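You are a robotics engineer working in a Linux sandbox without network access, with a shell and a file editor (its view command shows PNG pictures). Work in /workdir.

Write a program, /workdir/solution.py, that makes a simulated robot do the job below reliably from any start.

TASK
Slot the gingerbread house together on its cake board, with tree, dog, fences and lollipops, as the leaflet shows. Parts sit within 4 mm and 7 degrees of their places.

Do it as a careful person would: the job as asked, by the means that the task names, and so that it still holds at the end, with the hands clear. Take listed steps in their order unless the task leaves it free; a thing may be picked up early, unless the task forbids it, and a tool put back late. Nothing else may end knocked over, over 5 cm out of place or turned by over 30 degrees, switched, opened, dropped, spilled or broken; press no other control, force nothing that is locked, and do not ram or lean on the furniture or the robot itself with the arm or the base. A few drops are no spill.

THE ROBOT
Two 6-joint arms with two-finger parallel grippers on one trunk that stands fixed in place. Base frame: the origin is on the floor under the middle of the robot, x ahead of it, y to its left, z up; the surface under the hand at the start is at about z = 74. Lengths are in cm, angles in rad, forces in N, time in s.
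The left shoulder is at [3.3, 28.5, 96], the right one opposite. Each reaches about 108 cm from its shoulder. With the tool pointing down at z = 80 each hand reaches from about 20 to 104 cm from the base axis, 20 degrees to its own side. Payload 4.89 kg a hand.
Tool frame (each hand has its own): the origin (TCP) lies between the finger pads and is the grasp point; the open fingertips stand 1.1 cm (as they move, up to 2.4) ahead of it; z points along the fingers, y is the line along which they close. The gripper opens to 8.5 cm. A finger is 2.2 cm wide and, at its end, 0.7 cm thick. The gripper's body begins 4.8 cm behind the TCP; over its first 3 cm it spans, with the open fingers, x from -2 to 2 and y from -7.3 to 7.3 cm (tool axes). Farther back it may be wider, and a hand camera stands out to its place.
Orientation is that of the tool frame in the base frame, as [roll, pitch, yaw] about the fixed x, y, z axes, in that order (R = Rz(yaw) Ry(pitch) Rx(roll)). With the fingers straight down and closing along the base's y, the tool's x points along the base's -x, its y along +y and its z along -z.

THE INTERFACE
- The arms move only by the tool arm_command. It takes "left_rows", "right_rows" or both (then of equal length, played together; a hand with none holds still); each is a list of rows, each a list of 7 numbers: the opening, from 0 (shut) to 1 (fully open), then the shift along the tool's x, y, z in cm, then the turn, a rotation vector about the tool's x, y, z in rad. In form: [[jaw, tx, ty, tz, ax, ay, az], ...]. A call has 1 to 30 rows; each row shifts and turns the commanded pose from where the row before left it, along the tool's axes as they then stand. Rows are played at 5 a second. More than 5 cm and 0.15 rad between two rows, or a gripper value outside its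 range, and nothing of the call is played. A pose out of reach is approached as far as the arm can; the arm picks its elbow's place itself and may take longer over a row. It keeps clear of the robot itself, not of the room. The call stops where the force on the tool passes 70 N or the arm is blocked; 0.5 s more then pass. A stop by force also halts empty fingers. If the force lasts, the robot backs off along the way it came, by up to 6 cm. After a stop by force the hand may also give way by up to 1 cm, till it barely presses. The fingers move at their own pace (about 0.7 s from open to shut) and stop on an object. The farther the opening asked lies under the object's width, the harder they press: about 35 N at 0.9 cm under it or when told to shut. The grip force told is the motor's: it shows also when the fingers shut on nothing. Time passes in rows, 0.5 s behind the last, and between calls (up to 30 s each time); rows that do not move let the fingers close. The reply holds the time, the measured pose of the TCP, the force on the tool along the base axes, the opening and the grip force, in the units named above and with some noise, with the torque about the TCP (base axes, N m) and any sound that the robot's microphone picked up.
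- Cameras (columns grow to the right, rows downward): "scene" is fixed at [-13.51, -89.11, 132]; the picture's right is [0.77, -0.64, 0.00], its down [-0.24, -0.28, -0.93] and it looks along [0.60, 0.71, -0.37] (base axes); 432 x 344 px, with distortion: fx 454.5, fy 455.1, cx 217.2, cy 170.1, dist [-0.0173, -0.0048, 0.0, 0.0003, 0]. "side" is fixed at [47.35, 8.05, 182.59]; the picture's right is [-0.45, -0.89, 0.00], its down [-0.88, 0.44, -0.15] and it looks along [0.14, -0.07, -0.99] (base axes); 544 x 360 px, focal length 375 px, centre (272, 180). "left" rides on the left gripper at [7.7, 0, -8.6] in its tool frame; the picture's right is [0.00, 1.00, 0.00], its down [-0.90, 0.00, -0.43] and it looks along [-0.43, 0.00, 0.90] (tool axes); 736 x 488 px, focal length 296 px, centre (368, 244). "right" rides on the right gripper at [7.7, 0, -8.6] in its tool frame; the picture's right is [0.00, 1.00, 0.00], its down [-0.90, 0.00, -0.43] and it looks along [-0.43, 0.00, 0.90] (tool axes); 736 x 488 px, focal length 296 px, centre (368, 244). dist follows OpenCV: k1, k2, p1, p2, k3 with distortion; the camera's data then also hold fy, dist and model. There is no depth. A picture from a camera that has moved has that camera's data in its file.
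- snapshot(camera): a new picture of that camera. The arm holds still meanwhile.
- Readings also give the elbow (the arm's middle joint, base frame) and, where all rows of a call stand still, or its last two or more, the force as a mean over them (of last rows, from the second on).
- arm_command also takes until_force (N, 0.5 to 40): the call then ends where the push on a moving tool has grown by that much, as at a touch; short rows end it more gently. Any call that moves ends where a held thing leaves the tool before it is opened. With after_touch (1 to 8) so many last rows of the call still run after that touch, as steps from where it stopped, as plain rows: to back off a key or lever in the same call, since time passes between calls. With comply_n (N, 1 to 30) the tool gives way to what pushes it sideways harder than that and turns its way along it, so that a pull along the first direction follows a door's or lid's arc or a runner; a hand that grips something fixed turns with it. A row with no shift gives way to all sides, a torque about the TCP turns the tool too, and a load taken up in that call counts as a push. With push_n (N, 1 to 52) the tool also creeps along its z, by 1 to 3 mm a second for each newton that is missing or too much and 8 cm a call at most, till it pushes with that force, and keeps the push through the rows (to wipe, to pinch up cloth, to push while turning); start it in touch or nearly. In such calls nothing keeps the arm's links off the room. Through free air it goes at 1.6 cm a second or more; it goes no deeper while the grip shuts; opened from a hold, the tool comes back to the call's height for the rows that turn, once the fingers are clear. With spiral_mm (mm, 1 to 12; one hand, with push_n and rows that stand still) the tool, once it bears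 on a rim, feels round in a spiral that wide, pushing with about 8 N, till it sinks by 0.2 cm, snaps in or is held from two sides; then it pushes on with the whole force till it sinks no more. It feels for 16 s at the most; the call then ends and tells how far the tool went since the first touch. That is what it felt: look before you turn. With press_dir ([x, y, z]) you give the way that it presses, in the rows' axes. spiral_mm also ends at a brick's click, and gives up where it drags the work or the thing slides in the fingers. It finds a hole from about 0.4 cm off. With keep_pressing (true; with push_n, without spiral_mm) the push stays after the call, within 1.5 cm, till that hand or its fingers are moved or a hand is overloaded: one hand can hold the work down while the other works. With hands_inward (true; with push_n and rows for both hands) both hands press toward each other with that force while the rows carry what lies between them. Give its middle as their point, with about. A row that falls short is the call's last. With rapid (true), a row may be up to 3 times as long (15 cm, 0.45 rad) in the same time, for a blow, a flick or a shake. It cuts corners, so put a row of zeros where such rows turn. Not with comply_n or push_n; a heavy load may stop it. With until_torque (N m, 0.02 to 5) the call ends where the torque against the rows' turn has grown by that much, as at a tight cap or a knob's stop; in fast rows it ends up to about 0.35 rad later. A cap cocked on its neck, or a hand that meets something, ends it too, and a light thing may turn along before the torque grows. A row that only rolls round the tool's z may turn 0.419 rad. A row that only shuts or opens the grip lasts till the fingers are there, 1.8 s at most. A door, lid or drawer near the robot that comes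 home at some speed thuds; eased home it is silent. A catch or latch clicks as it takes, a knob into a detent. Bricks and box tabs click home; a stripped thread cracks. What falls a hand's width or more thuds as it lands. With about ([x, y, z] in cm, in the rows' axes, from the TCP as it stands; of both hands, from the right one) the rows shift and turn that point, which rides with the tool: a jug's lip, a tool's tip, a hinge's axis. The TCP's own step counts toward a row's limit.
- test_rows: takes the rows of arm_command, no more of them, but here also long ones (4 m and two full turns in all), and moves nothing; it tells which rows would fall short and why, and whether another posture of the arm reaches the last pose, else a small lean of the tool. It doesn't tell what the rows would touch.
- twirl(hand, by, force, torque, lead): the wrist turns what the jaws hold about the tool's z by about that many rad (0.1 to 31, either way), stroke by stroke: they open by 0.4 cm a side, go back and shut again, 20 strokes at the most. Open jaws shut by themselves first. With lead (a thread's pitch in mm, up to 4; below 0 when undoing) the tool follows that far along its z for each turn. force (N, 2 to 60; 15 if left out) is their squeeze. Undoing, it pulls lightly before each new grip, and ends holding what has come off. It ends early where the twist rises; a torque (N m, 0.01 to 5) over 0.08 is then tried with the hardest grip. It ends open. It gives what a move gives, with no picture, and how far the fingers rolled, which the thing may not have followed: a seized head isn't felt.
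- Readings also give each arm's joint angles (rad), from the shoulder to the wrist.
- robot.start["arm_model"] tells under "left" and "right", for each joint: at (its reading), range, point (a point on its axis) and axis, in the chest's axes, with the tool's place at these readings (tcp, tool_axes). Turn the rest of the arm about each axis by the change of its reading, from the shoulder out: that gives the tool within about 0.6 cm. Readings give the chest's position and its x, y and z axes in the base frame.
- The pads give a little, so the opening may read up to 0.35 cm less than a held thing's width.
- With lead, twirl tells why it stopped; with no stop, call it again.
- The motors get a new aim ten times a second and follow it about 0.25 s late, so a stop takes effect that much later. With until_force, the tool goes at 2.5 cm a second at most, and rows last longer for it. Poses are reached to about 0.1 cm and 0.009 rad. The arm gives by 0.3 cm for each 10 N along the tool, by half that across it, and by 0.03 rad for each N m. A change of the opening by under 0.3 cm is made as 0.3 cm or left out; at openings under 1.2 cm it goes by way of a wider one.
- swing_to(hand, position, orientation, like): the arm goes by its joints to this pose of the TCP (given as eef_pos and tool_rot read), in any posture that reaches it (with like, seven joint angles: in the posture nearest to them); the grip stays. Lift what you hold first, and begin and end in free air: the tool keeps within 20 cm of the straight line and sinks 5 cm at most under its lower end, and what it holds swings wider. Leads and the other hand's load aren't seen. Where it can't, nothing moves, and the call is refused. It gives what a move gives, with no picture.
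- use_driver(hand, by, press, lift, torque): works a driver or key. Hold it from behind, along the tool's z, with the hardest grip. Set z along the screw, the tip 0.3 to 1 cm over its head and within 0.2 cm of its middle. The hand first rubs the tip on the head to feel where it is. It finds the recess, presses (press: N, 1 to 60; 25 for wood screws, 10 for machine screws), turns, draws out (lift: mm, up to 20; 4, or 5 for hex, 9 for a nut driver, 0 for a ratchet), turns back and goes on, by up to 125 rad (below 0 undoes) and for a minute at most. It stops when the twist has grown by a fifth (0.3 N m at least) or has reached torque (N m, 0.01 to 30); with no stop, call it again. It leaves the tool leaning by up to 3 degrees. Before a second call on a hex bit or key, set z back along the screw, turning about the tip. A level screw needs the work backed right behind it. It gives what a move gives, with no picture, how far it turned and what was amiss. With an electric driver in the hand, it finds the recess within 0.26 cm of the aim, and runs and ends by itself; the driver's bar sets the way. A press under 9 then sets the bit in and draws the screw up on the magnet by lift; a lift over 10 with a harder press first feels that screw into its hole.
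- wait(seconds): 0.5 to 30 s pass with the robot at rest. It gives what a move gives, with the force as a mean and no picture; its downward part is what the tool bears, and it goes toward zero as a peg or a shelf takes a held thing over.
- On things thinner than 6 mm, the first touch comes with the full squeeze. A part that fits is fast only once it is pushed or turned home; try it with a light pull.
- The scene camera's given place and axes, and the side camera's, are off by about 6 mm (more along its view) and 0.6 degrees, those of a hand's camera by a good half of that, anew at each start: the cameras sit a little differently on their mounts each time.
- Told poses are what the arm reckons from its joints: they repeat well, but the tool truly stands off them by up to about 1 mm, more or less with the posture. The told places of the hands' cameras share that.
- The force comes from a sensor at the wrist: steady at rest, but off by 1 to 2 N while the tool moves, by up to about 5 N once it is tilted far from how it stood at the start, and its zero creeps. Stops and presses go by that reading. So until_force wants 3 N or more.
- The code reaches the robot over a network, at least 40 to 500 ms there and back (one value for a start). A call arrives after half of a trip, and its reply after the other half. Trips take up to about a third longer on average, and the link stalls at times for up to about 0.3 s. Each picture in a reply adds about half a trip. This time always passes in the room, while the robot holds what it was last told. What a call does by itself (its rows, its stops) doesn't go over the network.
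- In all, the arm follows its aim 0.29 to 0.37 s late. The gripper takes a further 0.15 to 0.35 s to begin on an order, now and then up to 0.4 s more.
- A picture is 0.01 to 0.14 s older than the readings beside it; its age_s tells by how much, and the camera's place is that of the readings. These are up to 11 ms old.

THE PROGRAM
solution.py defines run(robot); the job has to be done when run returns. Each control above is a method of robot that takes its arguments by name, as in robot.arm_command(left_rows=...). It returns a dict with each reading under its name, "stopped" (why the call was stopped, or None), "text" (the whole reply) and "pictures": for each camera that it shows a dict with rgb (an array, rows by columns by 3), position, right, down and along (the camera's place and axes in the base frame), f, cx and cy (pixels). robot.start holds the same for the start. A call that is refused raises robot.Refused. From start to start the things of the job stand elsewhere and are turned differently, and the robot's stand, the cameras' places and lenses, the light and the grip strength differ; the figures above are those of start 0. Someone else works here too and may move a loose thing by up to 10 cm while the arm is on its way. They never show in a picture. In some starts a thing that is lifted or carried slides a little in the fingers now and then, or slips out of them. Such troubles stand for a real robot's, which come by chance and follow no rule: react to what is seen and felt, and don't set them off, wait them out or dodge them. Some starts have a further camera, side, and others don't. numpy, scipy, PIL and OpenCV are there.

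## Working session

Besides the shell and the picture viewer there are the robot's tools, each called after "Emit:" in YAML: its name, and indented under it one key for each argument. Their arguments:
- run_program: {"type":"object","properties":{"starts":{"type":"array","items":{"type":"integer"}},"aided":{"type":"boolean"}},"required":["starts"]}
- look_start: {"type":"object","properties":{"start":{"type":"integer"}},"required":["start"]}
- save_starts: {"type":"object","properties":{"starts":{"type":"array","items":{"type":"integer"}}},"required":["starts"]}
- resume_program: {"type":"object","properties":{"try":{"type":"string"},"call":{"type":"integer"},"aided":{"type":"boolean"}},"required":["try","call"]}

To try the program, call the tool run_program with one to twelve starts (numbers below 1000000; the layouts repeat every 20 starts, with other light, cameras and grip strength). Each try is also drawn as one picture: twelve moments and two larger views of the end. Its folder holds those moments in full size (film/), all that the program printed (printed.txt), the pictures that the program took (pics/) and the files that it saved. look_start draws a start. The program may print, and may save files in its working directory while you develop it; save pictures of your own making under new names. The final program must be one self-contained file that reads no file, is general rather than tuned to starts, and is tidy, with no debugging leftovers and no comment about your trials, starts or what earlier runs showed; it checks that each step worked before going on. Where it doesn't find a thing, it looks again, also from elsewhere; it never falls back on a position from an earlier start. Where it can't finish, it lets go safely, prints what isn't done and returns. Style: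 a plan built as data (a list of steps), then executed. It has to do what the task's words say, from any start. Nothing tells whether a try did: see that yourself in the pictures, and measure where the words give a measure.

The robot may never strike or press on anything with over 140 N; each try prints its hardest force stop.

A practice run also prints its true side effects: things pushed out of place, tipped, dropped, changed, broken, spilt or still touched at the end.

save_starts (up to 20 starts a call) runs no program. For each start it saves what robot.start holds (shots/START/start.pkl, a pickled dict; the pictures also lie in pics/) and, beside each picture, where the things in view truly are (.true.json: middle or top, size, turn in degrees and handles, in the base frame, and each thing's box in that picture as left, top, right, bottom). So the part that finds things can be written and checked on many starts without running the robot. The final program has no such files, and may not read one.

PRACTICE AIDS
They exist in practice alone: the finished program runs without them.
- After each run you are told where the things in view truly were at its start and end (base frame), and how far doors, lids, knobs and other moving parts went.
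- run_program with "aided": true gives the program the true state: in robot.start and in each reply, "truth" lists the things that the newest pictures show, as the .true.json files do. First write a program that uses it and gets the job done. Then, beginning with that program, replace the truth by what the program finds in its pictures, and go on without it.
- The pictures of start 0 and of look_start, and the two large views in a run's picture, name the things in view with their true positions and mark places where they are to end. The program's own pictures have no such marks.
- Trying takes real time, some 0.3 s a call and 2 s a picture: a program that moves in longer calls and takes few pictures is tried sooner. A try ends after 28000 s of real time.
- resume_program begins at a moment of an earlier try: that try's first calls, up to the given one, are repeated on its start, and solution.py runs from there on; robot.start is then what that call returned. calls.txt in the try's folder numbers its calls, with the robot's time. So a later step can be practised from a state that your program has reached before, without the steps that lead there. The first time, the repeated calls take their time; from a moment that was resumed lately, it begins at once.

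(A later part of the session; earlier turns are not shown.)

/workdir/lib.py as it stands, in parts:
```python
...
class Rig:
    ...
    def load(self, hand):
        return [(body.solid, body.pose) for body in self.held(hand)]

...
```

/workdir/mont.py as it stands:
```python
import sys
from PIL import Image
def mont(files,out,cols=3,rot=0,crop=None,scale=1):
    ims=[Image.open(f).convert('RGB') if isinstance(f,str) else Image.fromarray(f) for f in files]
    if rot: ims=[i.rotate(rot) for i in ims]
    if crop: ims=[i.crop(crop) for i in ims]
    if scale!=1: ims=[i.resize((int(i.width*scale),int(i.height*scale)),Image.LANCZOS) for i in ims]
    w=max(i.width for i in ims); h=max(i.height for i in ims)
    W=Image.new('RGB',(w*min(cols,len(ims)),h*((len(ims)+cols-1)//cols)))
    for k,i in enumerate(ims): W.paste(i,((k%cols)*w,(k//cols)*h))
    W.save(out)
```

```bash
cd /workdir; sed -n 774,800p runs/038_start30/trace.txt | cut -c1-200; python3 - <<'E'
import glob,cv2,numpy as np,pickle
fs=sorted(glob.glob('runs/038_start30/pics/*.png'),key=lambda f:int(f.split('/')[-1].split('_')[0]))
L=pickle.load(open('runs/038_start30/log.pkl','rb')); print(len(fs),len(L)); print(fs[:6])
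for k in (132,133,134,135,136,137,138):
    print(k,L[k]['call'],[(t['name'],t['centre'],t['tilt']) for t in L[k]['truth'] if 'fence' in t['name'] or 'lolli' in t['name']])
E
cat dv.py
```

```text
[640]   has_moved cake board
[640]    fit [133, 134, 135] cake board 284/310=0.92 [-0.01 -0.01 -0.01][-0. -0. 0.]
[640]    -> False
[640]   gauge fence
[640]    fit [133, 134, 135] fence 48/99=0.48 [-0.  -0.01 -0.95][-0. -0.4 0.1]
[640]    fit [133, 134, 135] fence 48/84=0.57 [-0.02 0.  -0.32][0.2 1.9 0.2]
[640]    fit [133, 134, 135] fence 30/100=0.30 [ 0.24 -0.  -0.36][0. 2.1 0. ]
[640]    fit [133, 134, 135] fence 31/54=0.57 [ 1.24 -0.02 -1.26][ 0.1 -14.2  0.1]
[640]    fit [133, 134, 135] fence 39/109=0.36 [-0.5  0.02 0.44][-0.2 3.3 -0.2]
[640]    fit [133, 134, 135] fence 49/93=0.53 [ 0.71 0.  -1.04][ 0.2 -6.3 0.2]
[640]    fit [133, 134, 135] fence 47/89=0.53 [ 0.55 0.  -0.32][ 0.1 -4.6 0.1]
[640]    fit [133, 134, 135] fence 27/103=0.26 [ 0.79 -0.  -0.2 ][ 0. -6.6 0.1]
[640]    fit [133, 134, 135] fence 47/98=0.48 [ 1.69 -0.01 -0.79][ -0.1 -11.2  0. ]
[640]    fit [133, 134, 135] fence 43/111=0.39 [-0.3  0.  -0.23][-0.1 2. -0. ]
[640]    fit [133, 134, 135] fence 53/100=0.53 [-0.77 -0.02 -0.91][0.1 6.9 0.2]
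[640]    fit [133, 134, 135] fence 50/55=0.91 [-0.81 -0.  -1.33][-0.  9.7 0.1]
[640]    -> vs truth [-0.04  0.06  0.  ] tilt 2
[640]   line_up
[640]    fit [133, 134, 135] fence 61/71=0.86 [ 0.02 0.  -0.05][-0.  0.4 0. ] cake board 273/294=0.93 [-0.02 -0.01 -0.02][-0. -0. 0.]
[640]    -> vs truth [-0.03  0.03 -0.04] tilt 2
[640]   -> False
[640]  chain  r:w0.7:0.0+0.0 r/1:w0.7:0.2+0.0 cpu 0.1
[640]  set_in fence
[650]   has_moved cake board
[650]    fit [136, 137, 138] cake board 275/323=0.85 [0.  0.01 0.01][0. 0. 0.]
[650]    -> False
[650]   gauge fence
222 220
['runs/038_start30/pics/000_scene.png', 'runs/038_start30/pics/000_left.png', 'runs/038_start30/pics/000_right.png', 'runs/038_start30/pics/000_side.png', 'runs/038_start30/pics/011_left.png', 'runs/038_start30/pics/013_right.png']
132 622 [('gingerbread fence', [77.7, -1.6, 77.5], 0), ('gingerbread fence', [76.4, -29.2, 76.7], 0), ('red lollipop', [100.3, -17.0, 74.5], 90), ('yellow lollipop', [87.1, -8.6, 74.5], 90)]
133 634 [('gingerbread fence', [77.7, -1.6, 77.5], 0), ('gingerbread fence', [77.8, -8.4, 77.5], 0), ('red lollipop', [100.3, -17.0, 74.5], 90), ('yellow lollipop', [87.1, -8.6, 74.5], 90)]
134 639 [('gingerbread fence', [77.7, -1.5, 77.5], 0), ('gingerbread fence', [77.9, -8.3, 77.6], 2), ('red lollipop', [100.3, -17.0, 74.5], 90), ('yellow lollipop', [87.1, -8.6, 74.5], 90)]
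135 640 [('gingerbread fence', [77.7, -1.5, 77.5], 0), ('gingerbread fence', [77.9, -8.3, 77.6], 2), ('red lollipop', [100.3, -17.0, 74.5], 90), ('yellow lollipop', [87.1, -8.6, 74.5], 90)]
136 646 [('gingerbread fence', [77.7, -1.5, 77.5], 0), ('gingerbread fence', [77.8, -8.2, 79.9], 1), ('red lollipop', [100.3, -17.0, 74.5], 90), ('yellow lollipop', [87.1, -8.6, 74.5], 90)]
137 649 [('gingerbread fence', [77.7, -1.5, 77.5], 0), ('gingerbread fence', [77.9, -8.2, 79.9], 1), ('red lollipop', [100.3, -17.0, 74.5], 90), ('yellow lollipop', [87.1, -8.6, 74.5], 90)]
138 650 [('gingerbread fence', [77.7, -1.5, 77.5], 0), ('gingerbread fence', [77.9, -8.2, 79.9], 1), ('red lollipop', [100.3, -17.0, 74.5], 90), ('yellow lollipop', [87.1, -8.6, 74.5], 90)]
import pickle,time,glob,json
from lib import *
from mont import mont
from base import rpy2R
np.set_printoptions(precision=3,suppress=True,linewidth=170)
def campose(c):
    M=np.stack([c['right'],c['down'],c['along']],1); u,_,vt=np.linalg.svd(M); return pose(u@vt,c['position'])
def old_views(path,mounts=None):
    L=pickle.load(open(path,'rb')); V=[]; mounts=mounts or {}
    for l in L:
        h=l['cam']; tools={k:pose(rpy2R(l['last'][k+'_tool_rot']),l['last'][k+'_eef_pos']) for k in('left','right')}
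        l['m']=inverse(tools[h])@campose(l['pic'])
        if h not in mounts: mounts[h]=Mount(l['m']); mounts[h].nom=l['m']
        tools[h]=campose(l['pic'])@inverse(mounts[h].nom)
        v=View(h,l['pic'],tools,{k:l['last'][k+'_grip_width'] for k in tools},mounts[h]); v.tag=l['tag']; v.truth=l['truth']; v.m=l['m']; V.append(v)
    for h in mounts: mounts[h].balance([v.rgb for v in V if v.hand==h][:5])
    return V,mounts
def draw(view,bodies,others=(),scale=2,reach=2,crop=None,grip=False):
    im=cv2.resize(view.rgb.astype(np.uint8),None,fx=scale,fy=scale,interpolation=cv2.INTER_CUBIC)
    allb=list(bodies)+[o for o in others if o not in bodies]; P=[]
    for b in bodies:
        idx=visible_edges(view,b,allb)
        if not len(idx): continue
        px,n,_=edge_pixels(view,b,idx); off,sc=find_edges(view,px,n,b.solid.tones[idx],b.solid.edges[idx,12]>0,reach); P.append(px)
        for p,o,s in zip(px,off,sc):
            c=(0,255,0) if s>.2 and abs(o)<.6 else (255,255,0) if s>.2 and abs(o)<1.2 else (255,0,255)
            cv2.circle(im,tuple(int(x) for x in ((p+.5)*scale-.5)*16),int(16*max(1,scale/3)),c,-1,cv2.LINE_AA,4)
    if grip:
        for h in view.tools:
            for p in view.project(carry(view.where(Body(None,np.eye(4),hand=h)),gripper(view.openings[h]).outline)):
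                if view.framed(p): cv2.circle(im,tuple(int(x) for x in (p+.5)*scale),1,(0,255,255),-1)
    if crop=='auto' and P:
        P=np.vstack(P); a=np.maximum(P.min(0)-15,0)*scale; b=(P.max(0)+15)*scale; im=im[int(a[1]):int(b[1]),int(a[0]):int(b[0])]
    elif crop and crop!='auto': im=im[int(crop[1]*scale):int(crop[3]*scale),int(crop[0]*scale):int(crop[2]*scale)]
    return np.ascontiguousarray(im)
def side_residuals(views,body,others=(),reach=3):
    """median offset in cm of each outline side"""
    out={}
    for v in views:
        idx=visible_edges(v,body,[body]+list(others))
        if not len(idx): continue
        px,n,_=edge_pixels(v,body,idx); off,sc=find_edges(v,px,n,body.solid.tones[idx],body.solid.edges[idx,12]>0,reach)
        E=body.solid.edges[idx]; W=v.where(body)
        gain=((v.project(carry(W,E[:,:3]+.01*E[:,9:12]))-px)*n).sum(1)/.01
        for e,o,s,g in zip(E,off,sc,gain):
            if s>.3 and g>4: out.setdefault((tuple(e[9:12].round(2)),round(float(e[:3]@e[9:12]),2)),[]).append((o/g,*e[:3]))
    return out
def rect(view,T,ur,vr,s,ax=(0,1)):
    from dev import grid
    u=np.arange(ur[0],ur[1],1/s); v=np.arange(vr[1],vr[0],-1/s)
    P=T[:3,3]+u[None,:,None]*T[:3,ax[0]]+v[:,None,None]*T[:3,ax[1]]
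    m=view.project(P).astype(np.float32)
    return grid(cv2.remap(np.float32(view.rgb),m[...,0],m[...,1],cv2.INTER_CUBIC).clip(0,255).astype(np.uint8),ur,vr,s)
def cal0():
    V,M=old_views('runs/007_start0/log.pkl')
    for h in M:
        C=[v for v in V if v.tag=='cal' and v.hand==h]
        B=Body(BOARD,shift(63.7,10.2,76.6)@turn(9*DEG*Z))
        fit(C,{B:[.5,.5,.02,.003,.003,.02]},reaches=(16,16,8,4,2),mounts=[(M[h],[.5]*3+[.01]*3)])
        M[h].margin=.15
        fit(C,{B:[.5,.5,.02,.003,.003,.02]},reaches=(3,2),mounts=[(M[h],[.5]*3+[.01]*3)],loose_views={v:[.03]*3+[.0005]*3 for v in C})
    return V,M,B
def overlay(view,body,T,ur,vr,s,ax=(0,2)):
    im=rect(view,view.where(body)@T,ur,vr,s,ax)
    for p in body.solid.prisms:
        for r in p.rings:
            if abs(p.basis[ax[0],0])+abs(p.basis[ax[1],1])>1.9:
                q=np.c_[(r[:,0]-ur[0])*s,(vr[1]-r[:,1])*s]
                cv2.polylines(im,[(q*16).astype(np.int32)],True,(255,255,255),1,cv2.LINE_AA,4)
    return im
def logs(run):
    """views of a devrun log, with nominal mounts in .nominal and logged mounts applied"""
    L=pickle.load(open(glob.glob(f'/workdir/runs/{run}')[0]+'/log.pkl','rb')); V=[]; M={}
    for l in L:
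        h=l['hand']
        if h not in M: M[h]=Mount(l['mount'].copy()); M[h].nom=l['mount'].copy()
        im=cv2.imdecode(l['rgb'],cv2.IMREAD_COLOR)
        v=View(h,dict(rgb=im,f=l['f'],cx=368,cy=244),l['tools'],l['openings'],M[h]); v.log=l; v.number=len(V); V.append(v)
    for h in M: M[h].balance([v.rgb for v in V if v.hand==h][:3])
    return V,M
def u8(v): return v.rgb.astype(np.uint8)
RED,YELLOW=lollipop('red'),lollipop('yellow')
def truth_bodies(T):
    """upright parts, board, roofs and racks from truth"""
    out={}; P=lambda t,z: shift(*t['centre'][:2],z)@turn(t['yaw']*DEG*Z)
    for t in T:
        n=t['name']; k=n
        while k in out: k+="'"
        if n=='cake board': out[k]=Body(BOARD,P(t,76.6),k)
        elif 'gable' in n: out[k]=Body(GABLE,P(t,74.5),k)
        elif 'wall' in n: out[k]=Body(WALL,P(t,74.5),k)
        elif 'roof' in n: out[k]=Body(ROOF,P(t,74),k)
        elif 'forked' in n: out[k]=Body(FORKED_HALF,P(t,74.5),k)
        elif 'pointed' in n: out[k]=Body(POINTED_HALF,P(t,74.5),k)
        elif 'dog' in n: out[k]=Body(DOG,P(t,74.5)@shift(.2,0,0),k)
        elif 'fence' in n: out[k]=Body(FENCE,P(t,74.5),k)
        elif n=='leaflet': out[k]=Body(LEAFLET,P(t,74)@turn(np.pi/2*Z)@shift(-9.65,0,0),k)
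    out['house rack']=Body(HOUSE_RACK,out['door gable'].pose@shift(0,-2.5,1.5),'house rack')
    out['garden rack']=Body(GARDEN_RACK,out['gingerbread dog'].pose@shift(0,0,1.5),'garden rack')
    return out
def calibrated(run):
    V,M=logs(run); T=list(V[0].log['truth'])+[t for t in V[-1].log['truth'] if t['name']=='leaflet']
    B=truth_bodies(T); b=B['cake board']; C=V[:-1]
    d=doubt([.5,.5,.05,.003,.003,.02]); mm={M[h]:doubt([.5]*3+[.01]*3) for h in M}
    fit(C,{b:d},B.values(),(16,16,8,4,2),mounts=mm)
    for h in M: M[h].margin=.15
    return V,M,B,T
def replay(run):
    """views of a new-style devrun log; v.bodies are the bodies as believed at that time"""
    from PIL import Image
    d=glob.glob(f'/workdir/runs/{run}')[0]; L=pickle.load(open(d+'/log.pkl','rb')); M={}
    racks,parts=new_kit(); solids=[BOARD,LEAFLET]+[b.solid for b in racks+parts]
    files=sorted([f for f in glob.glob(d+'/pics/*.png') if 'scene' not in f and 'side' not in f],key=lambda f:(int(f.split('/')[-1].split('_')[0]),f))
    for l in L: M[l['hand']]=Mount(l['mount'].copy(),.15,l['gains']); M[l['hand']].nom=l['nominal']
    class Lazy:
        def __len__(s): return len(L)
        def __getitem__(s,k):
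            if not isinstance(k,int): return [s[i] for i in (range(len(L))[k] if isinstance(k,slice) else k)]
            l=L[k]; h=l['hand']; assert h in files[k]
            v=View(h,dict(rgb=np.array(Image.open(files[k]).convert('RGB')),f=l['f'],cx=368,cy=244),l['tools'],l['openings'],M[h]); v.log=l; v.number=k
            v.all={i:Body(solids[i],p,n,hd) for i,n,p,hd,known in l['bodies']}; v.bodies=[v.all[i] for i,n,p,hd,known in l['bodies'] if known]
            return v
    return Lazy(),M
```

```bash
cd /workdir; show(){ n=$(grep -n "carry_out $2" runs/$1/trace.txt | head -1 | cut -d: -f1); tail -n +$n runs/$1/trace.txt | grep -v ' fit \|has_moved\|-> False\|sighted' | cut -c1-200 | head -$3; }; show 038_start32 red 75; echo; show 038_start39 dog 70
```

```text
[709] carry_out red lollipop t=1759 cpu=169
[709]  locate red lollipop
[714]   -> [ 90.22 -32.38  74.5 ] vs truth [-1.68  2.82 -0.  ] tilt 90
[714]  chain  r/0:w3.0:0.5+1.9 r/0:w3.0:0.8+1.9 r/36:w3.0:1.0+1.9 r/53:w3.0:2.2+0.0 cpu 6.2
[716]   -> [-0.03 -0.  -0.08][ 0. -0.1 -0. ]
[716]  grasp red lollipop right
[720]   seq 2.89>2.96/1.6
[720]   pinch True tries 1 err before [-0.03 0.03 -0.05][ 0.1 0.2 -0. ] moved [ 0.  0.01 -0.16][0.1 0. 0. ] dF [-0.3  0.3  2.2]
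[720]   -> width 2.96 grip 1.6 [-0.4  1.3  3. ]
[722]  recover
[724]  locate red lollipop
[724]   hunt red lollipop
[740]    find_part red lollipop
[740]     -> True vs truth [0.08 0.05 0.  ] tilt 90
[744]   -> [ 91.99 -35.04  74.51] vs truth [0.09 0.06 0.01] tilt 90
[744]  chain  cpu 15.5
[744]  draw_clear red lollipop
[751]  recover
[751]  locate red lollipop
[755]   -> [ 93.46 -32.49  74.5 ] vs truth [ 0.06  0.01 -0.  ] tilt 90
[755]  chain  r/0:w3.0:1.1+1.9 r/0:w3.0:1.5+1.9 r/36:w3.0:0.9+1.9 r/53:w3.0:2.1+0.0 cpu 9.4
[757]   -> [ 0.04 0.  -0.01][ 0. -0. 0.]
[757]  grasp red lollipop right
[762]   seq 2.89>2.96/0.8 2.89>2.96/2.0
[762]   pinch True tries 2 err before [-0.06 -0.05 -0.01][ 0. -0.1 0.2] moved [-0. 0. 0.][-0. 0. -0.] dF [0. 0. 0.]
[762]   -> width 2.96 grip 2.0 [-0.3  1.3  0.2]
[764]  recover
[765]  chain  r:w3.0:0.0+0.0 r/0:w3.0:1.5+1.9 r/36:w3.0:0.9+1.9 r/53:w3.0:2.1+0.0 cpu 4.8
[765]  lay_down red lollipop
[773]   gauge red lollipop
[773]    -> vs truth [-0.01  0.01  0.09] tilt 90
[776]   -> True
[776]  locate red lollipop
[780]   -> [62.94 12.05 74.5 ] vs truth [ 0.04 -0.05 -0.  ] tilt 90
[780]  chain  r/35:w3.0:0.9+1.9 r/53:w3.0:2.1+0.0 cpu 0.8
[783]   -> [-0.  0.01 -0.04][ 0.1 0.2 -0. ]
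[783]  grasp red lollipop right
[786]   seq 2.89>2.96/1.6
[786]   pinch True tries 1 err before [ 0.06 0.08 -0.07][-0.2 -0.1 -0.2] moved [0. 0. 0.][-0. -0. 0.] dF [0.1 0.  0.2]
[786]   -> width 2.96 grip 1.6 [0.1 2.6 0.4]
[787]  chain  r:w3.0:0.0+0.0 r/53:w3.0:2.1+0.0 cpu 0.2
[787]  set_in red lollipop
[797]   gauge red lollipop
[797]    -> vs truth [-0.05 -0.01 -0.04] tilt 0
[805]   line_up
[805]    -> vs truth [ 0.01 -0.02 -0.1 ] tilt 0
[805]   lower red lollipop
[816]   creep 0.01
[818]   creep 0.05
[820]   creep 0.07
    -0.04 -0.03  1.51 rot [-0.12 -0.07 -0.  ] F [0.2 0.5 0.4] g 1.7
    -0.02 -0.04  1.61 rot [-0.12 -0.07 -0.  ] F [0.1 0.2 0.3] g 2.0
     0.01  0.06  1.56 rot [-0.12 -0.07 -0.  ] F [0.3 0.1 0.3] g 1.9
     0.01 -0.03  1.59 rot [-0.12 -0.07 -0.  ] F [0.3 0.1 0.2] g 2.2
     0.01 -0.01  1.15 rot [-0.12 -0.07 -0.  ] F [0.3 0.2 0.7] g 1.9
     0.02 -0.02  0.87 rot [-0.12 -0.07 -0.  ] F [ 0.4 -0.   0.2] g 1.8
     0.04  0.00  0.33 rot [-0.12 -0.07 -0.  ] F [0.2 0.1 0.7] g 1.4
     0.03 -0.02  0.02 rot [-0.12 -0.07 -0.  ] F [0.3 0.2 0.6] g 1.8
[823]   -> True
[829]  is_seated red lollipop
[829]   -> True vs truth [ 0.1   0.09 -0.02] tilt 1
[829] carry_out yellow lollipop t=2119 cpu=222
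[829]  locate yellow lollipop
[833]   -> [ 98.28 -35.77  74.5 ] vs truth [ 0.08  0.13 -0.  ] tilt 90
[833]  chain  r/35:w3.0:1.0+1.9 r/53:w3.0:2.1+0.0 cpu 0.5
[835]   -> [-0.02 -0.01 -0.04][-0.1 0.1 -0. ]
[835]  grasp yellow lollipop right
[840]   seq 2.89>2.96/1.1 2.89>2.96/1.4
[840]   pinch True tries 2 err before [ 0.04 -0.03 -0. ][ 0.1 -0.1 -0. ] moved [ 0.  0.01 -0. ][-0. -0. -0.] dF [-0.3  0.   0.1]
[840]   -> width 2.96 grip 1.4 [0.4 1.9 0. ]
[841]  chain  r:w3.0:0.0+0.0 r/53:w3.0:2.1+0.0 cpu 0.2
[841]  set_in yellow lollipop
[852]   gauge yellow lollipop
[852]    -> vs truth [ 0.04 -0.01 -0.09] tilt 0
[860]   line_up

[562] carry_out dog t=1407 cpu=139
[562]  locate dog
[566]   -> [ 75.48 -20.19  77.84] vs truth [-0.02  0.11  0.04] tilt 0
[566]  chain  r/1:w0.7:0.1+0.0 r/0:w0.7:0.4+0.0 cpu 0.1
[569]   -> [-0.01 -0.06 -0. ][ 0. -0.  0.9]
[569]  grasp dog right
[574]   seq 0.62>0.68/1.8 0.62>0.68/3.3
[574]   pinch True tries 2 err before [-0.04 -0.01 0.01][0.1 0.1 0.2] moved [-0.02 -0.01 0.08][ 0.  0. -0.5] dF [-0.4  0.1  0.2]
[574]   -> width 0.68 grip 3.3 [-0.1  0.3  0.3]
[575]  chain  r:w0.7:0.0+0.0 r/0:w0.7:0.4+0.0 cpu 0.1
[575]  set_in dog
[586]   gauge dog
[586]    -> vs truth [0.01 0.1  0.06] tilt 1
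[586]   line_up
[586]    -> vs truth [0.01 0.1  0.05] tilt 1
[586]   lower dog
    -0.06 -0.01  1.60 rot [-0.28  0.12 -0.07] F [ 0.3 -0.1  0.2] g 3.9
    -0.03  0.01  1.53 rot [-0.28  0.12 -0.07] F [ 0.4 -0.   0. ] g 3.1
    -0.04 -0.00  1.58 rot [-0.28  0.12 -0.07] F [ 0.3 -0.5  0.3] g 3.6
     0.06  0.02  1.46 rot [-0.28  0.12 -0.07] F [ 0.  -0.2 -0.2] g 4.0
     0.06  0.03  1.20 rot [-0.28  0.12 -0.07] F [-0.1 -0.4  0.1] g 3.2
    -0.03  0.05  0.99 rot [ 0.12  0.   -0.12] F [-2.4 -0.3  2. ] g 3.3
    -0.03  0.05  0.99 rot [ 0.12  0.   -0.12] F [-2.5 -0.4  2.1] g 3.4
    -0.03  0.04  0.94 rot [ 0.12 -0.11 -0.12] F [-0.5 -0.2  0.5] g 3.2
    -0.14  0.04  0.62 rot [ 0.12  0.   -0.06] F [-2.4 -0.7  1. ] g 3.2
    -0.14  0.04  0.61 rot [ 0.12 -0.11 -0.06] F [-0.6 -0.3 -0. ] g 2.9
    -0.16  0.00  0.37 rot [ 0.18  0.   -0.12] F [-2.6 -0.1  1. ] g 3.7
    -0.18  0.00  0.29 rot [ 0.12 -0.11 -0.12] F [-1.1  0.2  1.1] g 3.6
    -0.21 -0.03  0.14 rot [ 0.12 -0.11 -0.12] F [-0.   0.2  4. ] g 3.3
[607]   gauge dog
[607]    -> vs truth [0.   0.14 0.06] tilt 12
[616]   gauge dog
[616]    -> vs truth [0.05 0.12 0.12] tilt 10
[617]   TROUBLE the dog hasn't gone home
[617]  recover
[618]  chain STOPOVER r:w0.7:0.0+0.0 r/8:w0.7:0.2+1.8 cpu 1.3
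[618]  set_in dog
[629]   gauge dog
[629]    -> vs truth [0.05 0.06 0.07] tilt 0
[629]   line_up
[629]    -> vs truth [0.05 0.06 0.06] tilt 0
[629]   lower dog
     0.04 -0.00  1.65 rot [ 0.11 -0.06 -0.09] F [-0.1  0.1 -0.1] g 4.0
     0.07 -0.02  1.69 rot [ 0.11 -0.06 -0.09] F [0. 0. 0.] g 3.6
    -0.03  0.05  1.67 rot [ 0.11 -0.06 -0.09] F [-0.1  0.  -0.2] g 3.3
    -0.06 -0.01  1.66 rot [ 0.11 -0.06 -0.09] F [-0.1 -0.   0.2] g 3.5
    -0.08 -0.02  1.36 rot [-0.01 -0.06 -0.07] F [-0.1  0.3  0.1] g 3.1
    -0.06 -0.02  1.06 rot [-0.01 -0.06 -0.07] F [-0.4 -0.1  0.2] g 3.6
    -0.05 -0.04  0.76 rot [-0.01 -0.06 -0.07] F [0.1 0.4 0.6] g 3.8
    -0.07 -0.03  0.44 rot [-0.01 -0.06 -0.07] F [0.4 0.3 0.2] g 3.6
    -0.08 -0.04  0.12 rot [-0.01 -0.06 -0.07] F [ 0.5 -0.2  0.6] g 3.2
    -0.08 -0.02 -0.02 rot [ 0.11  0.06 -0.09] F [ 0.6 -0.8  3.7] g 3.5
[646]   gauge dog
[646]    -> vs truth [-0.03  0.07  0.  ] tilt 0
[648]   -> True
[648]  locate dog
[653]   -> [ 75.56 -20.06  77.83] vs truth [ 0.06  0.14 -0.07] tilt 0
[653]  chain  l/13:w0.7:0.7+0.0 l/11:w0.7:0.3+0.0 cpu 0.1
[658]   -> [ 0.06 -0.02 -0. ][0.1 0. 0.9]
[658]  grasp dog left
[661]   seq 0.62>0.68/5.0
[661]   pinch True tries 1 err before [-0.01 -0.07 -0.02][ 0.1 -0. -0. ] moved [-0. -0. 0.][ 0. -0. -0.] dF [ 0.2 -0.1 -0.1]
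[661]   -> width 0.68 grip 5.0 [-0.2 -1.1  0.2]
[662]  chain  l:w0.7:0.0+0.0 l/11:w0.7:0.3+0.0 cpu 0.1
[662]  set_in dog
[672]   gauge dog
[672]    -> vs truth [0.03 0.05 0.04] tilt 1
[672]   line_up
[672]    -> vs truth [0.04 0.05 0.04] tilt 1
[672]   lower dog
```

```bash
cd /workdir; n=$(grep -n "carry_out red" runs/038_start32/trace.txt | head -1 | cut -d: -f1); tail -n +$n runs/038_start32/trace.txt | cut -c1-200 | head -24; grep -n "find_part red" -A22 runs/038_start32/trace.txt | head -40 | cut -c1-170; cat t22.py; cat t28.py
```

```text
[709] carry_out red lollipop t=1759 cpu=169
[709]  locate red lollipop
[714]   fit [144, 145] red lollipop 46/68=0.68 [-0.38 0.09 0.36][ 1.4  4.3 -10.2]
[714]   fit [144, 145] red lollipop 51/78=0.65 [ 0.07 -0.  0.02][ 0. -0.6 -0. ]
[714]   fit [144, 145] red lollipop 31/63=0.49 [-0.29 0.41 0.31][ 4.6 2.5 -9.8]
[714]   fit [144, 145] red lollipop 50/74=0.68 [0.05 0.  0.08][-0.  0.1 -0. ]
[714]   fit [144, 145] red lollipop 34/65=0.52 [-0.36 0.79 0.37][ 8.7 3.9 -0.9]
[714]   fit [144, 145] red lollipop 54/78=0.69 [ 0.16 -0.  0.04][ 0. -1.9 -0. ]
[714]   fit [144, 145] red lollipop 45/76=0.59 [0.05 0.27 0.35][ 3.1 -0.4 3.1]
[714]   -> [ 90.22 -32.38  74.5 ] vs truth [-1.68  2.82 -0.  ] tilt 90
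[714]  chain  r/0:w3.0:0.5+1.9 r/0:w3.0:0.8+1.9 r/36:w3.0:1.0+1.9 r/53:w3.0:2.2+0.0 cpu 6.2
[716]  has_moved red lollipop
[716]   fit [146] red lollipop 23/27=0.85 [-0.01 0.01 -0.02][ 1. -0.1 -2.1]
[716]   -> False
[716]  sighted
[716]   fit [146] red lollipop 22/27=0.81 [-0.03 -0.  -0.08][ 0. -0.1 -0. ]
[716]   -> [-0.03 -0.  -0.08][ 0. -0.1 -0. ]
[716]  grasp red lollipop right
[720]   seq 2.89>2.96/1.6
[720]   pinch True tries 1 err before [-0.03 0.03 -0.05][ 0.1 0.2 -0. ] moved [ 0.  0.01 -0.16][0.1 0. 0. ] dF [-0.3  0.3  2.2]
[720]   -> width 2.96 grip 1.6 [-0.4  1.3  3. ]
[722]  recover
[724]  locate red lollipop
[724]   hunt red lollipop
106:[53]  find_part red lollipop
107-[53]   fit 20 red lollipop 194/269=0.72 [ 0.12 0.31 -0.28][ 3.8 -1.3 3.9]
108-[53]   fit 20 red lollipop 182/266=0.68 [-0.  -0.  -0.05][ 0. -0. 0.]
109-[53]   fit 20 red lollipop 199/272=0.73 [ 0.19 0.29 -0.21][ 3.6 -2.  3. ]
110-[53]   fit 20 red lollipop 185/268=0.69 [-0.01 -0.  -0.05][ 0. -0.2 0. ]
111-[53]   fit 20 red lollipop 189/264=0.72 [ 0.15 0.08 -0.25][ 1.6 -0.6 4.5]
112-[53]   fit 20 red lollipop 178/271=0.66 [-0.01 -0.  -0.07][0. 0.2 0. ]
113-[53]   fit 20 red lollipop 191/271=0.70 [-0.07 0.39 -0.3 ][4.7 1.5 4.8]
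114-[53]   fit 20 red lollipop 184/268=0.69 [ 0.01 -0.  -0.05][ 0. -0.4 0. ]
115-[53]   fit 20 red lollipop 221/563=0.39 [-0.24 0.08 0.26][ -2.7 -5.6 -29.8]
116-[53]   fit 20 red lollipop 234/567=0.41 [-0.22 0.06 0.28][ -2.5 -5.9 -27.3]
117-[53]   fit 20 red lollipop 241/570=0.42 [0.17 0.02 0.18][ 1.  7.7 -27.1]
118-[53]   fit 20 red lollipop 230/568=0.40 [ 0.12 -0.01 0.25][ -2.1 -8.7 -33.4]
119-[53]   fit 20 red lollipop 242/547=0.44 [-0.1 -0.43 0.4 ][-5.5 10.8 31.5]
120-[53]   fit 20 red lollipop 246/547=0.45 [ 0.32 -0.63 0.4 ][-8.7 5.7 32.8]
121-[53]   fit 20 red lollipop 254/548=0.46 [ 0.72 0.66 -0.59][ 7.9 -17.3 25.9]
122-[53]   fit 20 red lollipop 266/548=0.49 [ 0.19 0.5 -0.48][ 7.1 -12.1 21.6]
123-[53]   -> True vs truth [-1.84  2.87 -0.  ] tilt 90
124-[53]  find_part yellow lollipop
125-[53]   fit 20 yellow lollipop 807/999=0.81 [-0.08 0.11 0.2 ][ 1.  -1.7 -28.5]
126-[53]   fit 20 yellow lollipop 742/1021=0.73 [-0.31 -0.  -0.01][-0.  3.7 -0. ]
127-[53]   fit 20 yellow lollipop 810/999=0.81 [-0.37 0.38 0.41][ 3.2 11.3 -24. ]
128-[53]   fit 20 yellow lollipop 735/1020=0.72 [ 0.31 0.  -0.01][ 0. -3.5 -0. ]
--
847:[740]    find_part red lollipop
848-[740]     fit [149, 150, 151, 152] red lollipop 44/91=0.48 [-0.35 -0.49 -0.09][ -3.8  3. -14.6]
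849-[740]     fit [149, 150, 151, 152] red lollipop 46/89=0.52 [ 0.01 -0.  0.04][0. 0.8 0. ]
850-[740]     fit [149, 150, 151, 152] red lollipop 38/92=0.41 [ 0.17 -0.87 -0.12][ -7.6 -5.8 -17. ]
851-[740]     fit [149, 150, 151, 152] red lollipop 46/91=0.51 [ 0.01 -0.  -0.01][ 0. 1. -0.]
852-[740]     fit [149, 150, 151, 152] red lollipop 90/159=0.57 [0.15 0.11 0.3 ][-1.9 -1.8 7.3]
853-[740]     fit [149, 150, 151, 152] red lollipop 91/155=0.59 [-0.06 -0.  0.04][ 0. 1. -0.]
854-[740]     fit [149, 150, 151, 152] red lollipop 42/86=0.49 [-0.11 -0.6 -0.2 ][ -5.4 -0.5 -13.6]
855-[740]     fit [149, 150, 151, 152] red lollipop 42/90=0.47 [ 0.  -0.  0.04][ 0.  0.4 -0. ]
856-[740]     -> True vs truth [0.08 0.05 0.  ] tilt 90
857-[744]   fit [153, 154] red lollipop 99/127=0.78 [ 0.01 -0.28 0.03][-4.5 -0.3 -1.7]
858-[744]   fit [153, 154] red lollipop 93/130=0.72 [-0.01 0.  -0.07][-0.  0.1 -0. ]
859-[744]   fit [153, 154] red lollipop 103/128=0.80 [-0.14 -0.27 0.02][ -4.5  1.3 -22.5]
860-[744]   fit [153, 154] red lollipop 92/130=0.71 [ 0.01 0.  -0.07][-0. -0.3 -0. ]
861-[744]   fit [153, 154] red lollipop 92/125=0.74 [ 0.09 -0.16 0.07][-2.9 -1.9 2.2]
862-[744]   fit [153, 154] red lollipop 97/130=0.75 [-0.06 0.  -0.1 ][-0.  0.9 -0. ]
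from dv import *
import sys
def show(run,ids,out='pics/a.png',half=70,scale=3,cols=3,bodyname=None,shiftk=0):
    V,M=replay(run); ims=[]
    for k in ids:
        v=V[k]; b=[b for b in v.bodies if (b.hand if bodyname is None else bodyname in b.name)][0]
        c=v.project(carry(v.where(b),b.solid.middle)); c=np.clip(c,half,v.size-half)
        ims.append(draw(v,[b],v.bodies,scale=scale,crop=(c[0]-half,c[1]-half,c[0]+half,c[1]+half)))
    mont(ims,out,cols)
if __name__=='__main__':
    show(sys.argv[1],list(map(int,sys.argv[2:])))
from t22 import *
show(sys.argv[1],list(map(int,sys.argv[3:])),bodyname=sys.argv[2],half=90,scale=2)
```

```bash
cd /workdir; python3 t28.py 038_start32 "red lol" 144 145 146 149 151 153; sed -n 225,387p src/c_vision.py
```

```text
    """
    unknowns = ([(body, "pose", weights) for body, weights in free.items()]
                + [(view, "error", weights) for view, weights in (loose_views or {}).items()]
                + [(mount, "pose", weights) for mount, weights in (mounts or {}).items()])
    columns = {id(owner): slice(6 * k, 6 * k + 6) for k, (owner, _, _) in enumerate(unknowns)}
    first = [getattr(owner, name) for owner, name, _ in unknowns]
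    prior = block_diag(*[weights for _, _, weights in unknowns])
    bodies = list(free) + [body for body in others if body not in free]
    matches = {}
    for reach in reaches:
        found = []
        matches = {body: Match() for body in free}
        for view, body in itertools.product(views, free):
            index = visible_edges(view, body, bodies)
            if len(index):
                pixels, normals, _ = edge_pixels(view, body, index)
                offsets, scores = find_edges(view, pixels, normals, body.solid.tones[index],
                                             body.solid.edges[index, 12] > 0, reach)
                good = scores > 0.2
                matches[body].expected += len(index)
                found.append((view, body, body.solid.edges[index[good], :3],
                              (pixels + offsets[:, None] * normals)[good], normals[good], scores[good]))
        for scale in (reach, reach / 2, max(reach / 4, 0.5), max(reach / 4, 0.5)):
            matrix = prior.copy()
            vector = -prior @ np.concatenate([to_step(inverse(start) @ getattr(owner, name))
                                              for start, (owner, name, _) in zip(first, unknowns)])
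            for match in matches.values():
                match.found = 0
            for view, body, points, targets, normals, scores in found:
                residuals, jacobian = _linearise(view, body, points, targets, normals, columns, len(prior))
                weights = scores / (1 + (residuals / scale) ** 2) ** 2
                matrix += jacobian.T @ (jacobian * weights[:, None])
                vector -= jacobian.T @ (residuals * weights)
                matches[body].found += int((np.abs(residuals) < 1.2).sum())
            step = np.linalg.solve(matrix, vector)
            for owner, name, _ in unknowns:
                setattr(owner, name, getattr(owner, name) @ from_step(step[columns[id(owner)]]))
    return matches


def _linearise(view, body, points, targets, normals, columns, count):
    into_camera = inverse(view.camera) @ view.where(body)
    seen = carry(into_camera, points)
    residuals = ((view.pixels(seen) - targets) * normals).sum(1)
    slope = np.c_[normals, -(normals * seen[:, :2]).sum(1) / seen[:, 2]] * view.focal / seen[:, 2:]
    jacobian = np.zeros((len(points), count))

    def enter(owner, frame, sign):
        if id(owner) in columns:
            local = slope @ frame[:3, :3]
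            jacobian[:, columns[id(owner)]] = sign * np.c_[local, np.cross(carry(inverse(frame), seen), local)]

    enter(body, into_camera, 1)
    enter(view.mount, np.eye(4), -1)
    if body.hand != view.hand:
        enter(view, inverse(view.mount.pose), -1)
    return residuals, jacobian


class Clues:
    """What a view shows of some tones beyond what the known bodies and the table account for."""
    STEP = 4

    def __init__(self, view, known, tones):
        self.view, self.into = view, inverse(view.camera)
        columns, rows = view.size // self.STEP
        grid = np.stack(np.meshgrid(np.arange(columns), np.arange(rows)), -1).reshape(-1, 2)
        run, expected = view.cast(view.rays((grid + 0.5) * self.STEP - 0.5), list(known) + view.grippers())
        self.depth = np.float32(np.minimum(run, 999).reshape(rows, columns))
        shade = cv2.resize(view.shade, None, fx=0.5, fy=0.5, interpolation=cv2.INTER_NEAREST_EXACT)

        def region(tone, growth=1):
            mask = cv2.dilate(np.uint8(expected == tone).reshape(rows, columns), np.ones((growth, growth)))
            return cv2.resize(mask, shade.shape[1::-1], interpolation=cv2.INTER_NEAREST)

        def showing(tone):
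            return likeness(shade, tone) * (cv2.dilate(likeness(shade, "red"), np.ones((9, 9))) if tone == "mint" else 1)

        usual = sum(region(tone) * likeness(shade, tone) for tone in np.unique(expected) if tone)
        self.maps = {tone: np.float32((showing(tone) - usual) * (1 - (region(tone, 3) | region("", 3)))) for tone in tones}

    def at(self, points, tone):
        """For rows of points, from 1 where the tone shows there to -1 where the view passes through, and if in sight."""
        seen = carry(self.into, points)
        pixels = self.view.pixels(seen)
        in_sight = (sample(self.depth, (pixels + 0.5) / self.STEP - 0.5) > seen[..., 2] - 1) & self.view.framed(pixels, 0)
        return sample(self.maps[tone], (pixels - 1) / 2) * in_sight, in_sight


def evidence(clues, points, tone):
    """What the views that have these points in sight say of the tone there, on the whole."""
    values, sights = np.sum([clue.at(points, tone) for clue in clues], 0)
    return values / (sights + 2)


def support(clues, solid, poses):
    """The area that the solid accounts for in a mean view that has it in sight, at each of these poses."""
    total, views = np.zeros((2, len(poses)))
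    for prism, clue in itertools.product(solid.shown, clues):
        points = prism.filling @ poses[:, :3, :3].transpose(0, 2, 1) + poses[:, None, :3, 3]
        directions = np.einsum("ni,nij->nj", unit(points[:, 0] - clue.view.camera[:3, 3]), poses[:, :3, :3])
        values, sights = clue.at(points, prism.tone)
        total += prism.seen_area(directions) * values.mean(1)
        views += sights.mean(1) / len(solid.shown)
    return total / (views + 2)


def arranged(solid, rotations, middles):
    """Poses with these rotations that have the solid's middle at these points, or clear of the table."""
    poses = rotations.copy()
    poses[:, :3, 3] = middles - poses[:, :3, :3] @ solid.middle
    poses[:, 2, 3] = np.maximum(poses[:, 2, 3], TABLE - (poses[:, 2, :3] @ solid.skin.T).min(1))
    return poses


def polish(clues, solid, start, spread):
    """Searches about a pose, so far along and about the base's axes, for the one with the most support."""
    random, best, area = np.random.default_rng(0), start, 0
    for scale in (1, 1, 0.6, 0.4, 0.25, 0.15):
        steps = random.normal(size=(120, 6)) * spread * scale
        steps[0] = 0
        poses = arranged(solid, turns(steps[:, 3:]) @ best, carry(best, solid.middle) + steps[:, :3])
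        areas = support(clues, solid, poses)
        best, area = poses[areas.argmax()], areas.max()
    return area, best


YAWS = turns(np.arange(36)[:, None] * 10 * DEG * Z)
ANY_TURN = np.concatenate([YAWS @ turn(angle * DEG * axis) for angle, axis in ((0, X), (90, X), (-90, X), (90, Y))]
                          + [turns(Rotation.random(1200, 0).as_rotvec())])
CELL = 0.6
GRID = np.stack(np.meshgrid(np.arange(20, 135, CELL), np.arange(-70, 70, CELL), [TABLE], indexing="ij"), -1)[:, :, 0]


def table_outline(views):
    """The corners of the table's top, as far as the views show it."""
    bare = [sample(likeness(view.shade, "table"), view.project(GRID), cv2.BORDER_CONSTANT) > 0.6 for view in views]
    _, labels, sizes, _ = cv2.connectedComponentsWithStats(cv2.erode(np.uint8(np.any(bare, 0)), np.ones((3, 3))))
    large = 1 + np.flatnonzero(sizes[1:, cv2.CC_STAT_AREA] > 400)
    return cv2.convexHull(np.float32(GRID[np.isin(labels, large), :2])) if len(large) else None


def search(clues, solid, table, level=False):
    """The likeliest poses of a solid over the table, best first; a level one stands upright on the table."""
    prism, random = solid.shown[0], np.random.default_rng(0)
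    heights = [prism.filling[:, 2].mean() - solid.skin[:, 2].min()] if level else [0.6, 1.6, 2.8, 4.2, 6, 9, 13]
    size = np.sqrt(prism.seen_area(np.eye(3)).max())
    top = cv2.fillConvexPoly(np.zeros(GRID.shape[:2]), np.int32((table - GRID[0, 0, :2])[..., ::-1] / CELL), 1)
    votes = np.array([cv2.GaussianBlur(evidence(clues, GRID + height * Z, prism.tone).clip(0, 1) * top,
                                       (0, 0), size / CELL / 3) for height in heights])
    rotations = np.tile(YAWS, (20, 1, 1)) if level else ANY_TURN
    reach = 0.1 * size + 0.3
    spread = np.array((reach, reach, 0, 0, 0, 0.08) if level else (reach, reach, 0.5, 0.12, 0.12, 0.12))
    found = []
    while len(found) < 12 and votes.max() > 0.03:
        layer, row, column = np.unravel_index(votes.argmax(), votes.shape)
        votes[:, np.linalg.norm(GRID - GRID[row, column], axis=2) < 0.8 * size + 1] = 0
        middles = (GRID[row, column] + heights[layer] * Z + rotations[:, :3, :3] @ (solid.middle - prism.filling.mean(0))
                   + level * random.normal(size=(len(rotations), 3)) * spread[:3])
        poses = arranged(solid, rotations, middles * (1, 1, not level))
        found += [polish(clues, solid, poses[index], spread) for index in np.argsort(-support(clues, solid, poses))[:4]]
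    found.sort(key=lambda item: -item[0])
    return [place for area, place in found[:12] if area > 0.4 * abs(found[0][0])]Traceback (most recent call last):
  File "/workdir/t28.py", line 2, in <module>
    show(sys.argv[1],list(map(int,sys.argv[3:])),bodyname=sys.argv[2],half=90,scale=2)
    ~~~~^^^^^^^^^^^^^^^^^^^^^^^^^^^^^^^^^^^^^^^^^^^^^^^^^^^^^^^^^^^^^^^^^^^^^^^^^^^^^^
  File "/workdir/t22.py", line 6, in show
    v=V[k]; b=[b for b in v.bodies if (b.hand if bodyname is None else bodyname in b.name)][0]
              ~~~~~~~~~~~~~~~~~~~~~~~~~~~~~~~~~~~~~~~~~~~~~~~~~~~~~~~~~~~~~~~~~~~~~~~~~~~~~^^^
IndexError: list index out of range
```

View /workdir/pics/a.png

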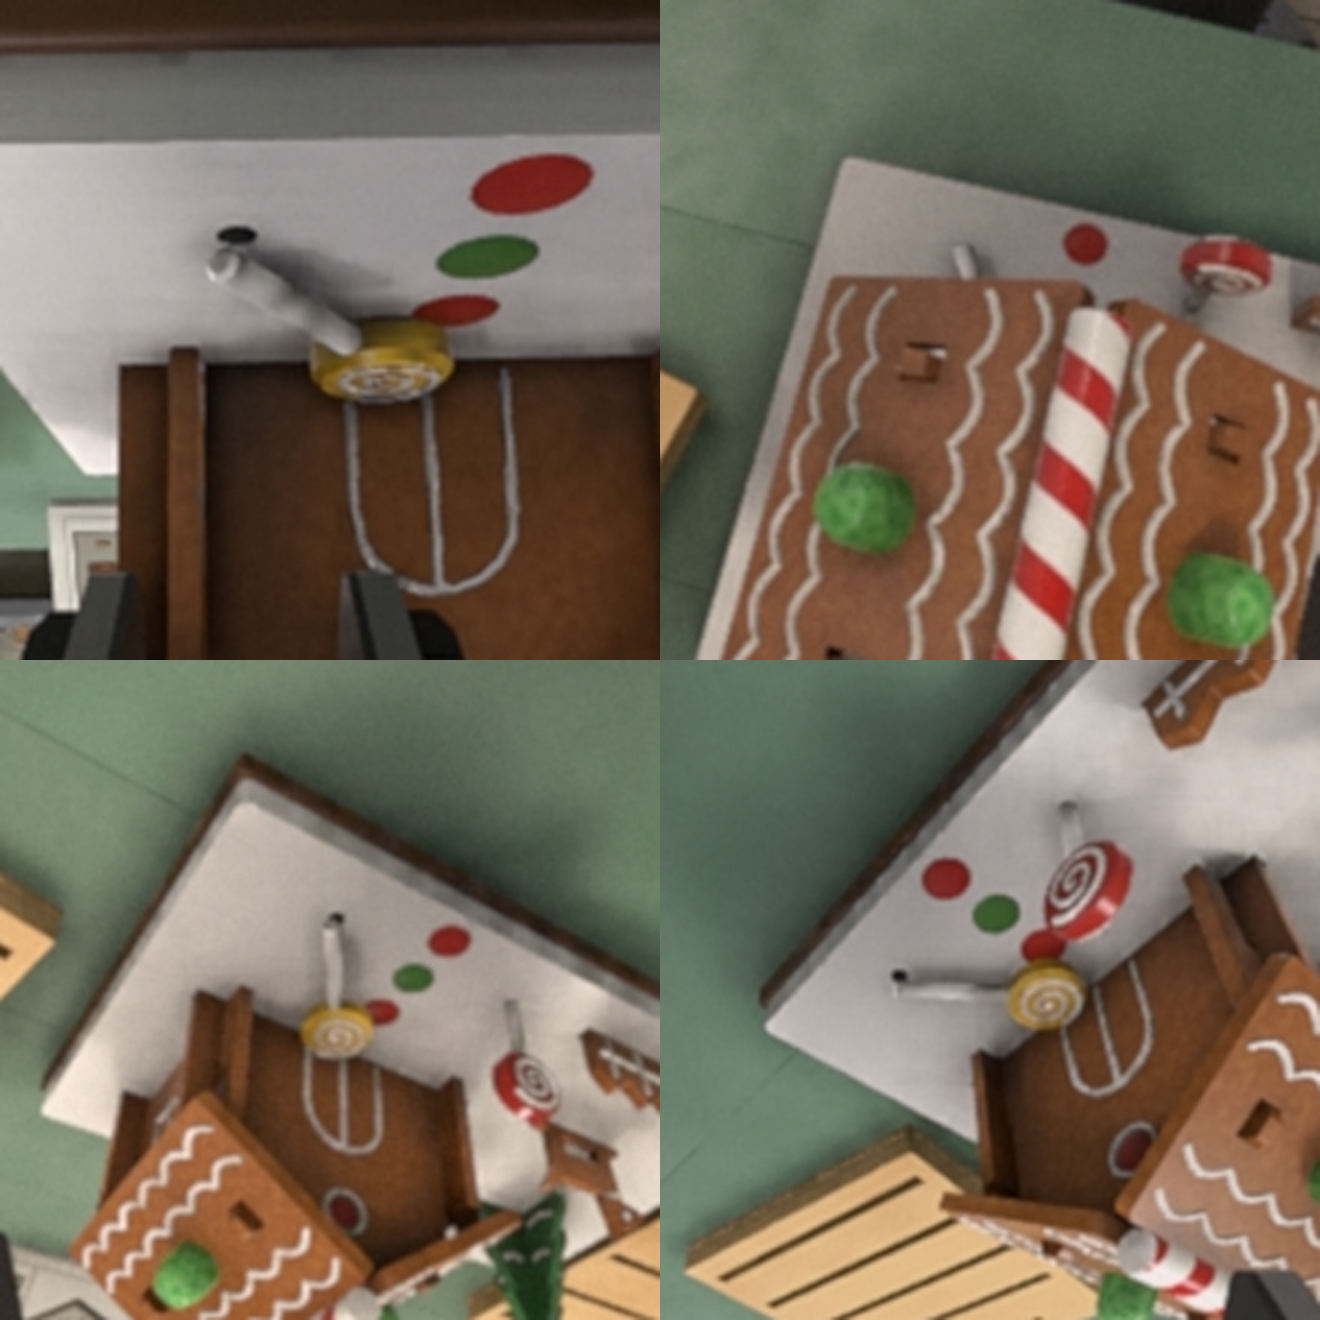

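```bash
cd /workdir; rm pics/a.png; python3 t28.py 038_start32 "red lol" 144 145 146 153 154 && echo ok
```

```text
ok
```

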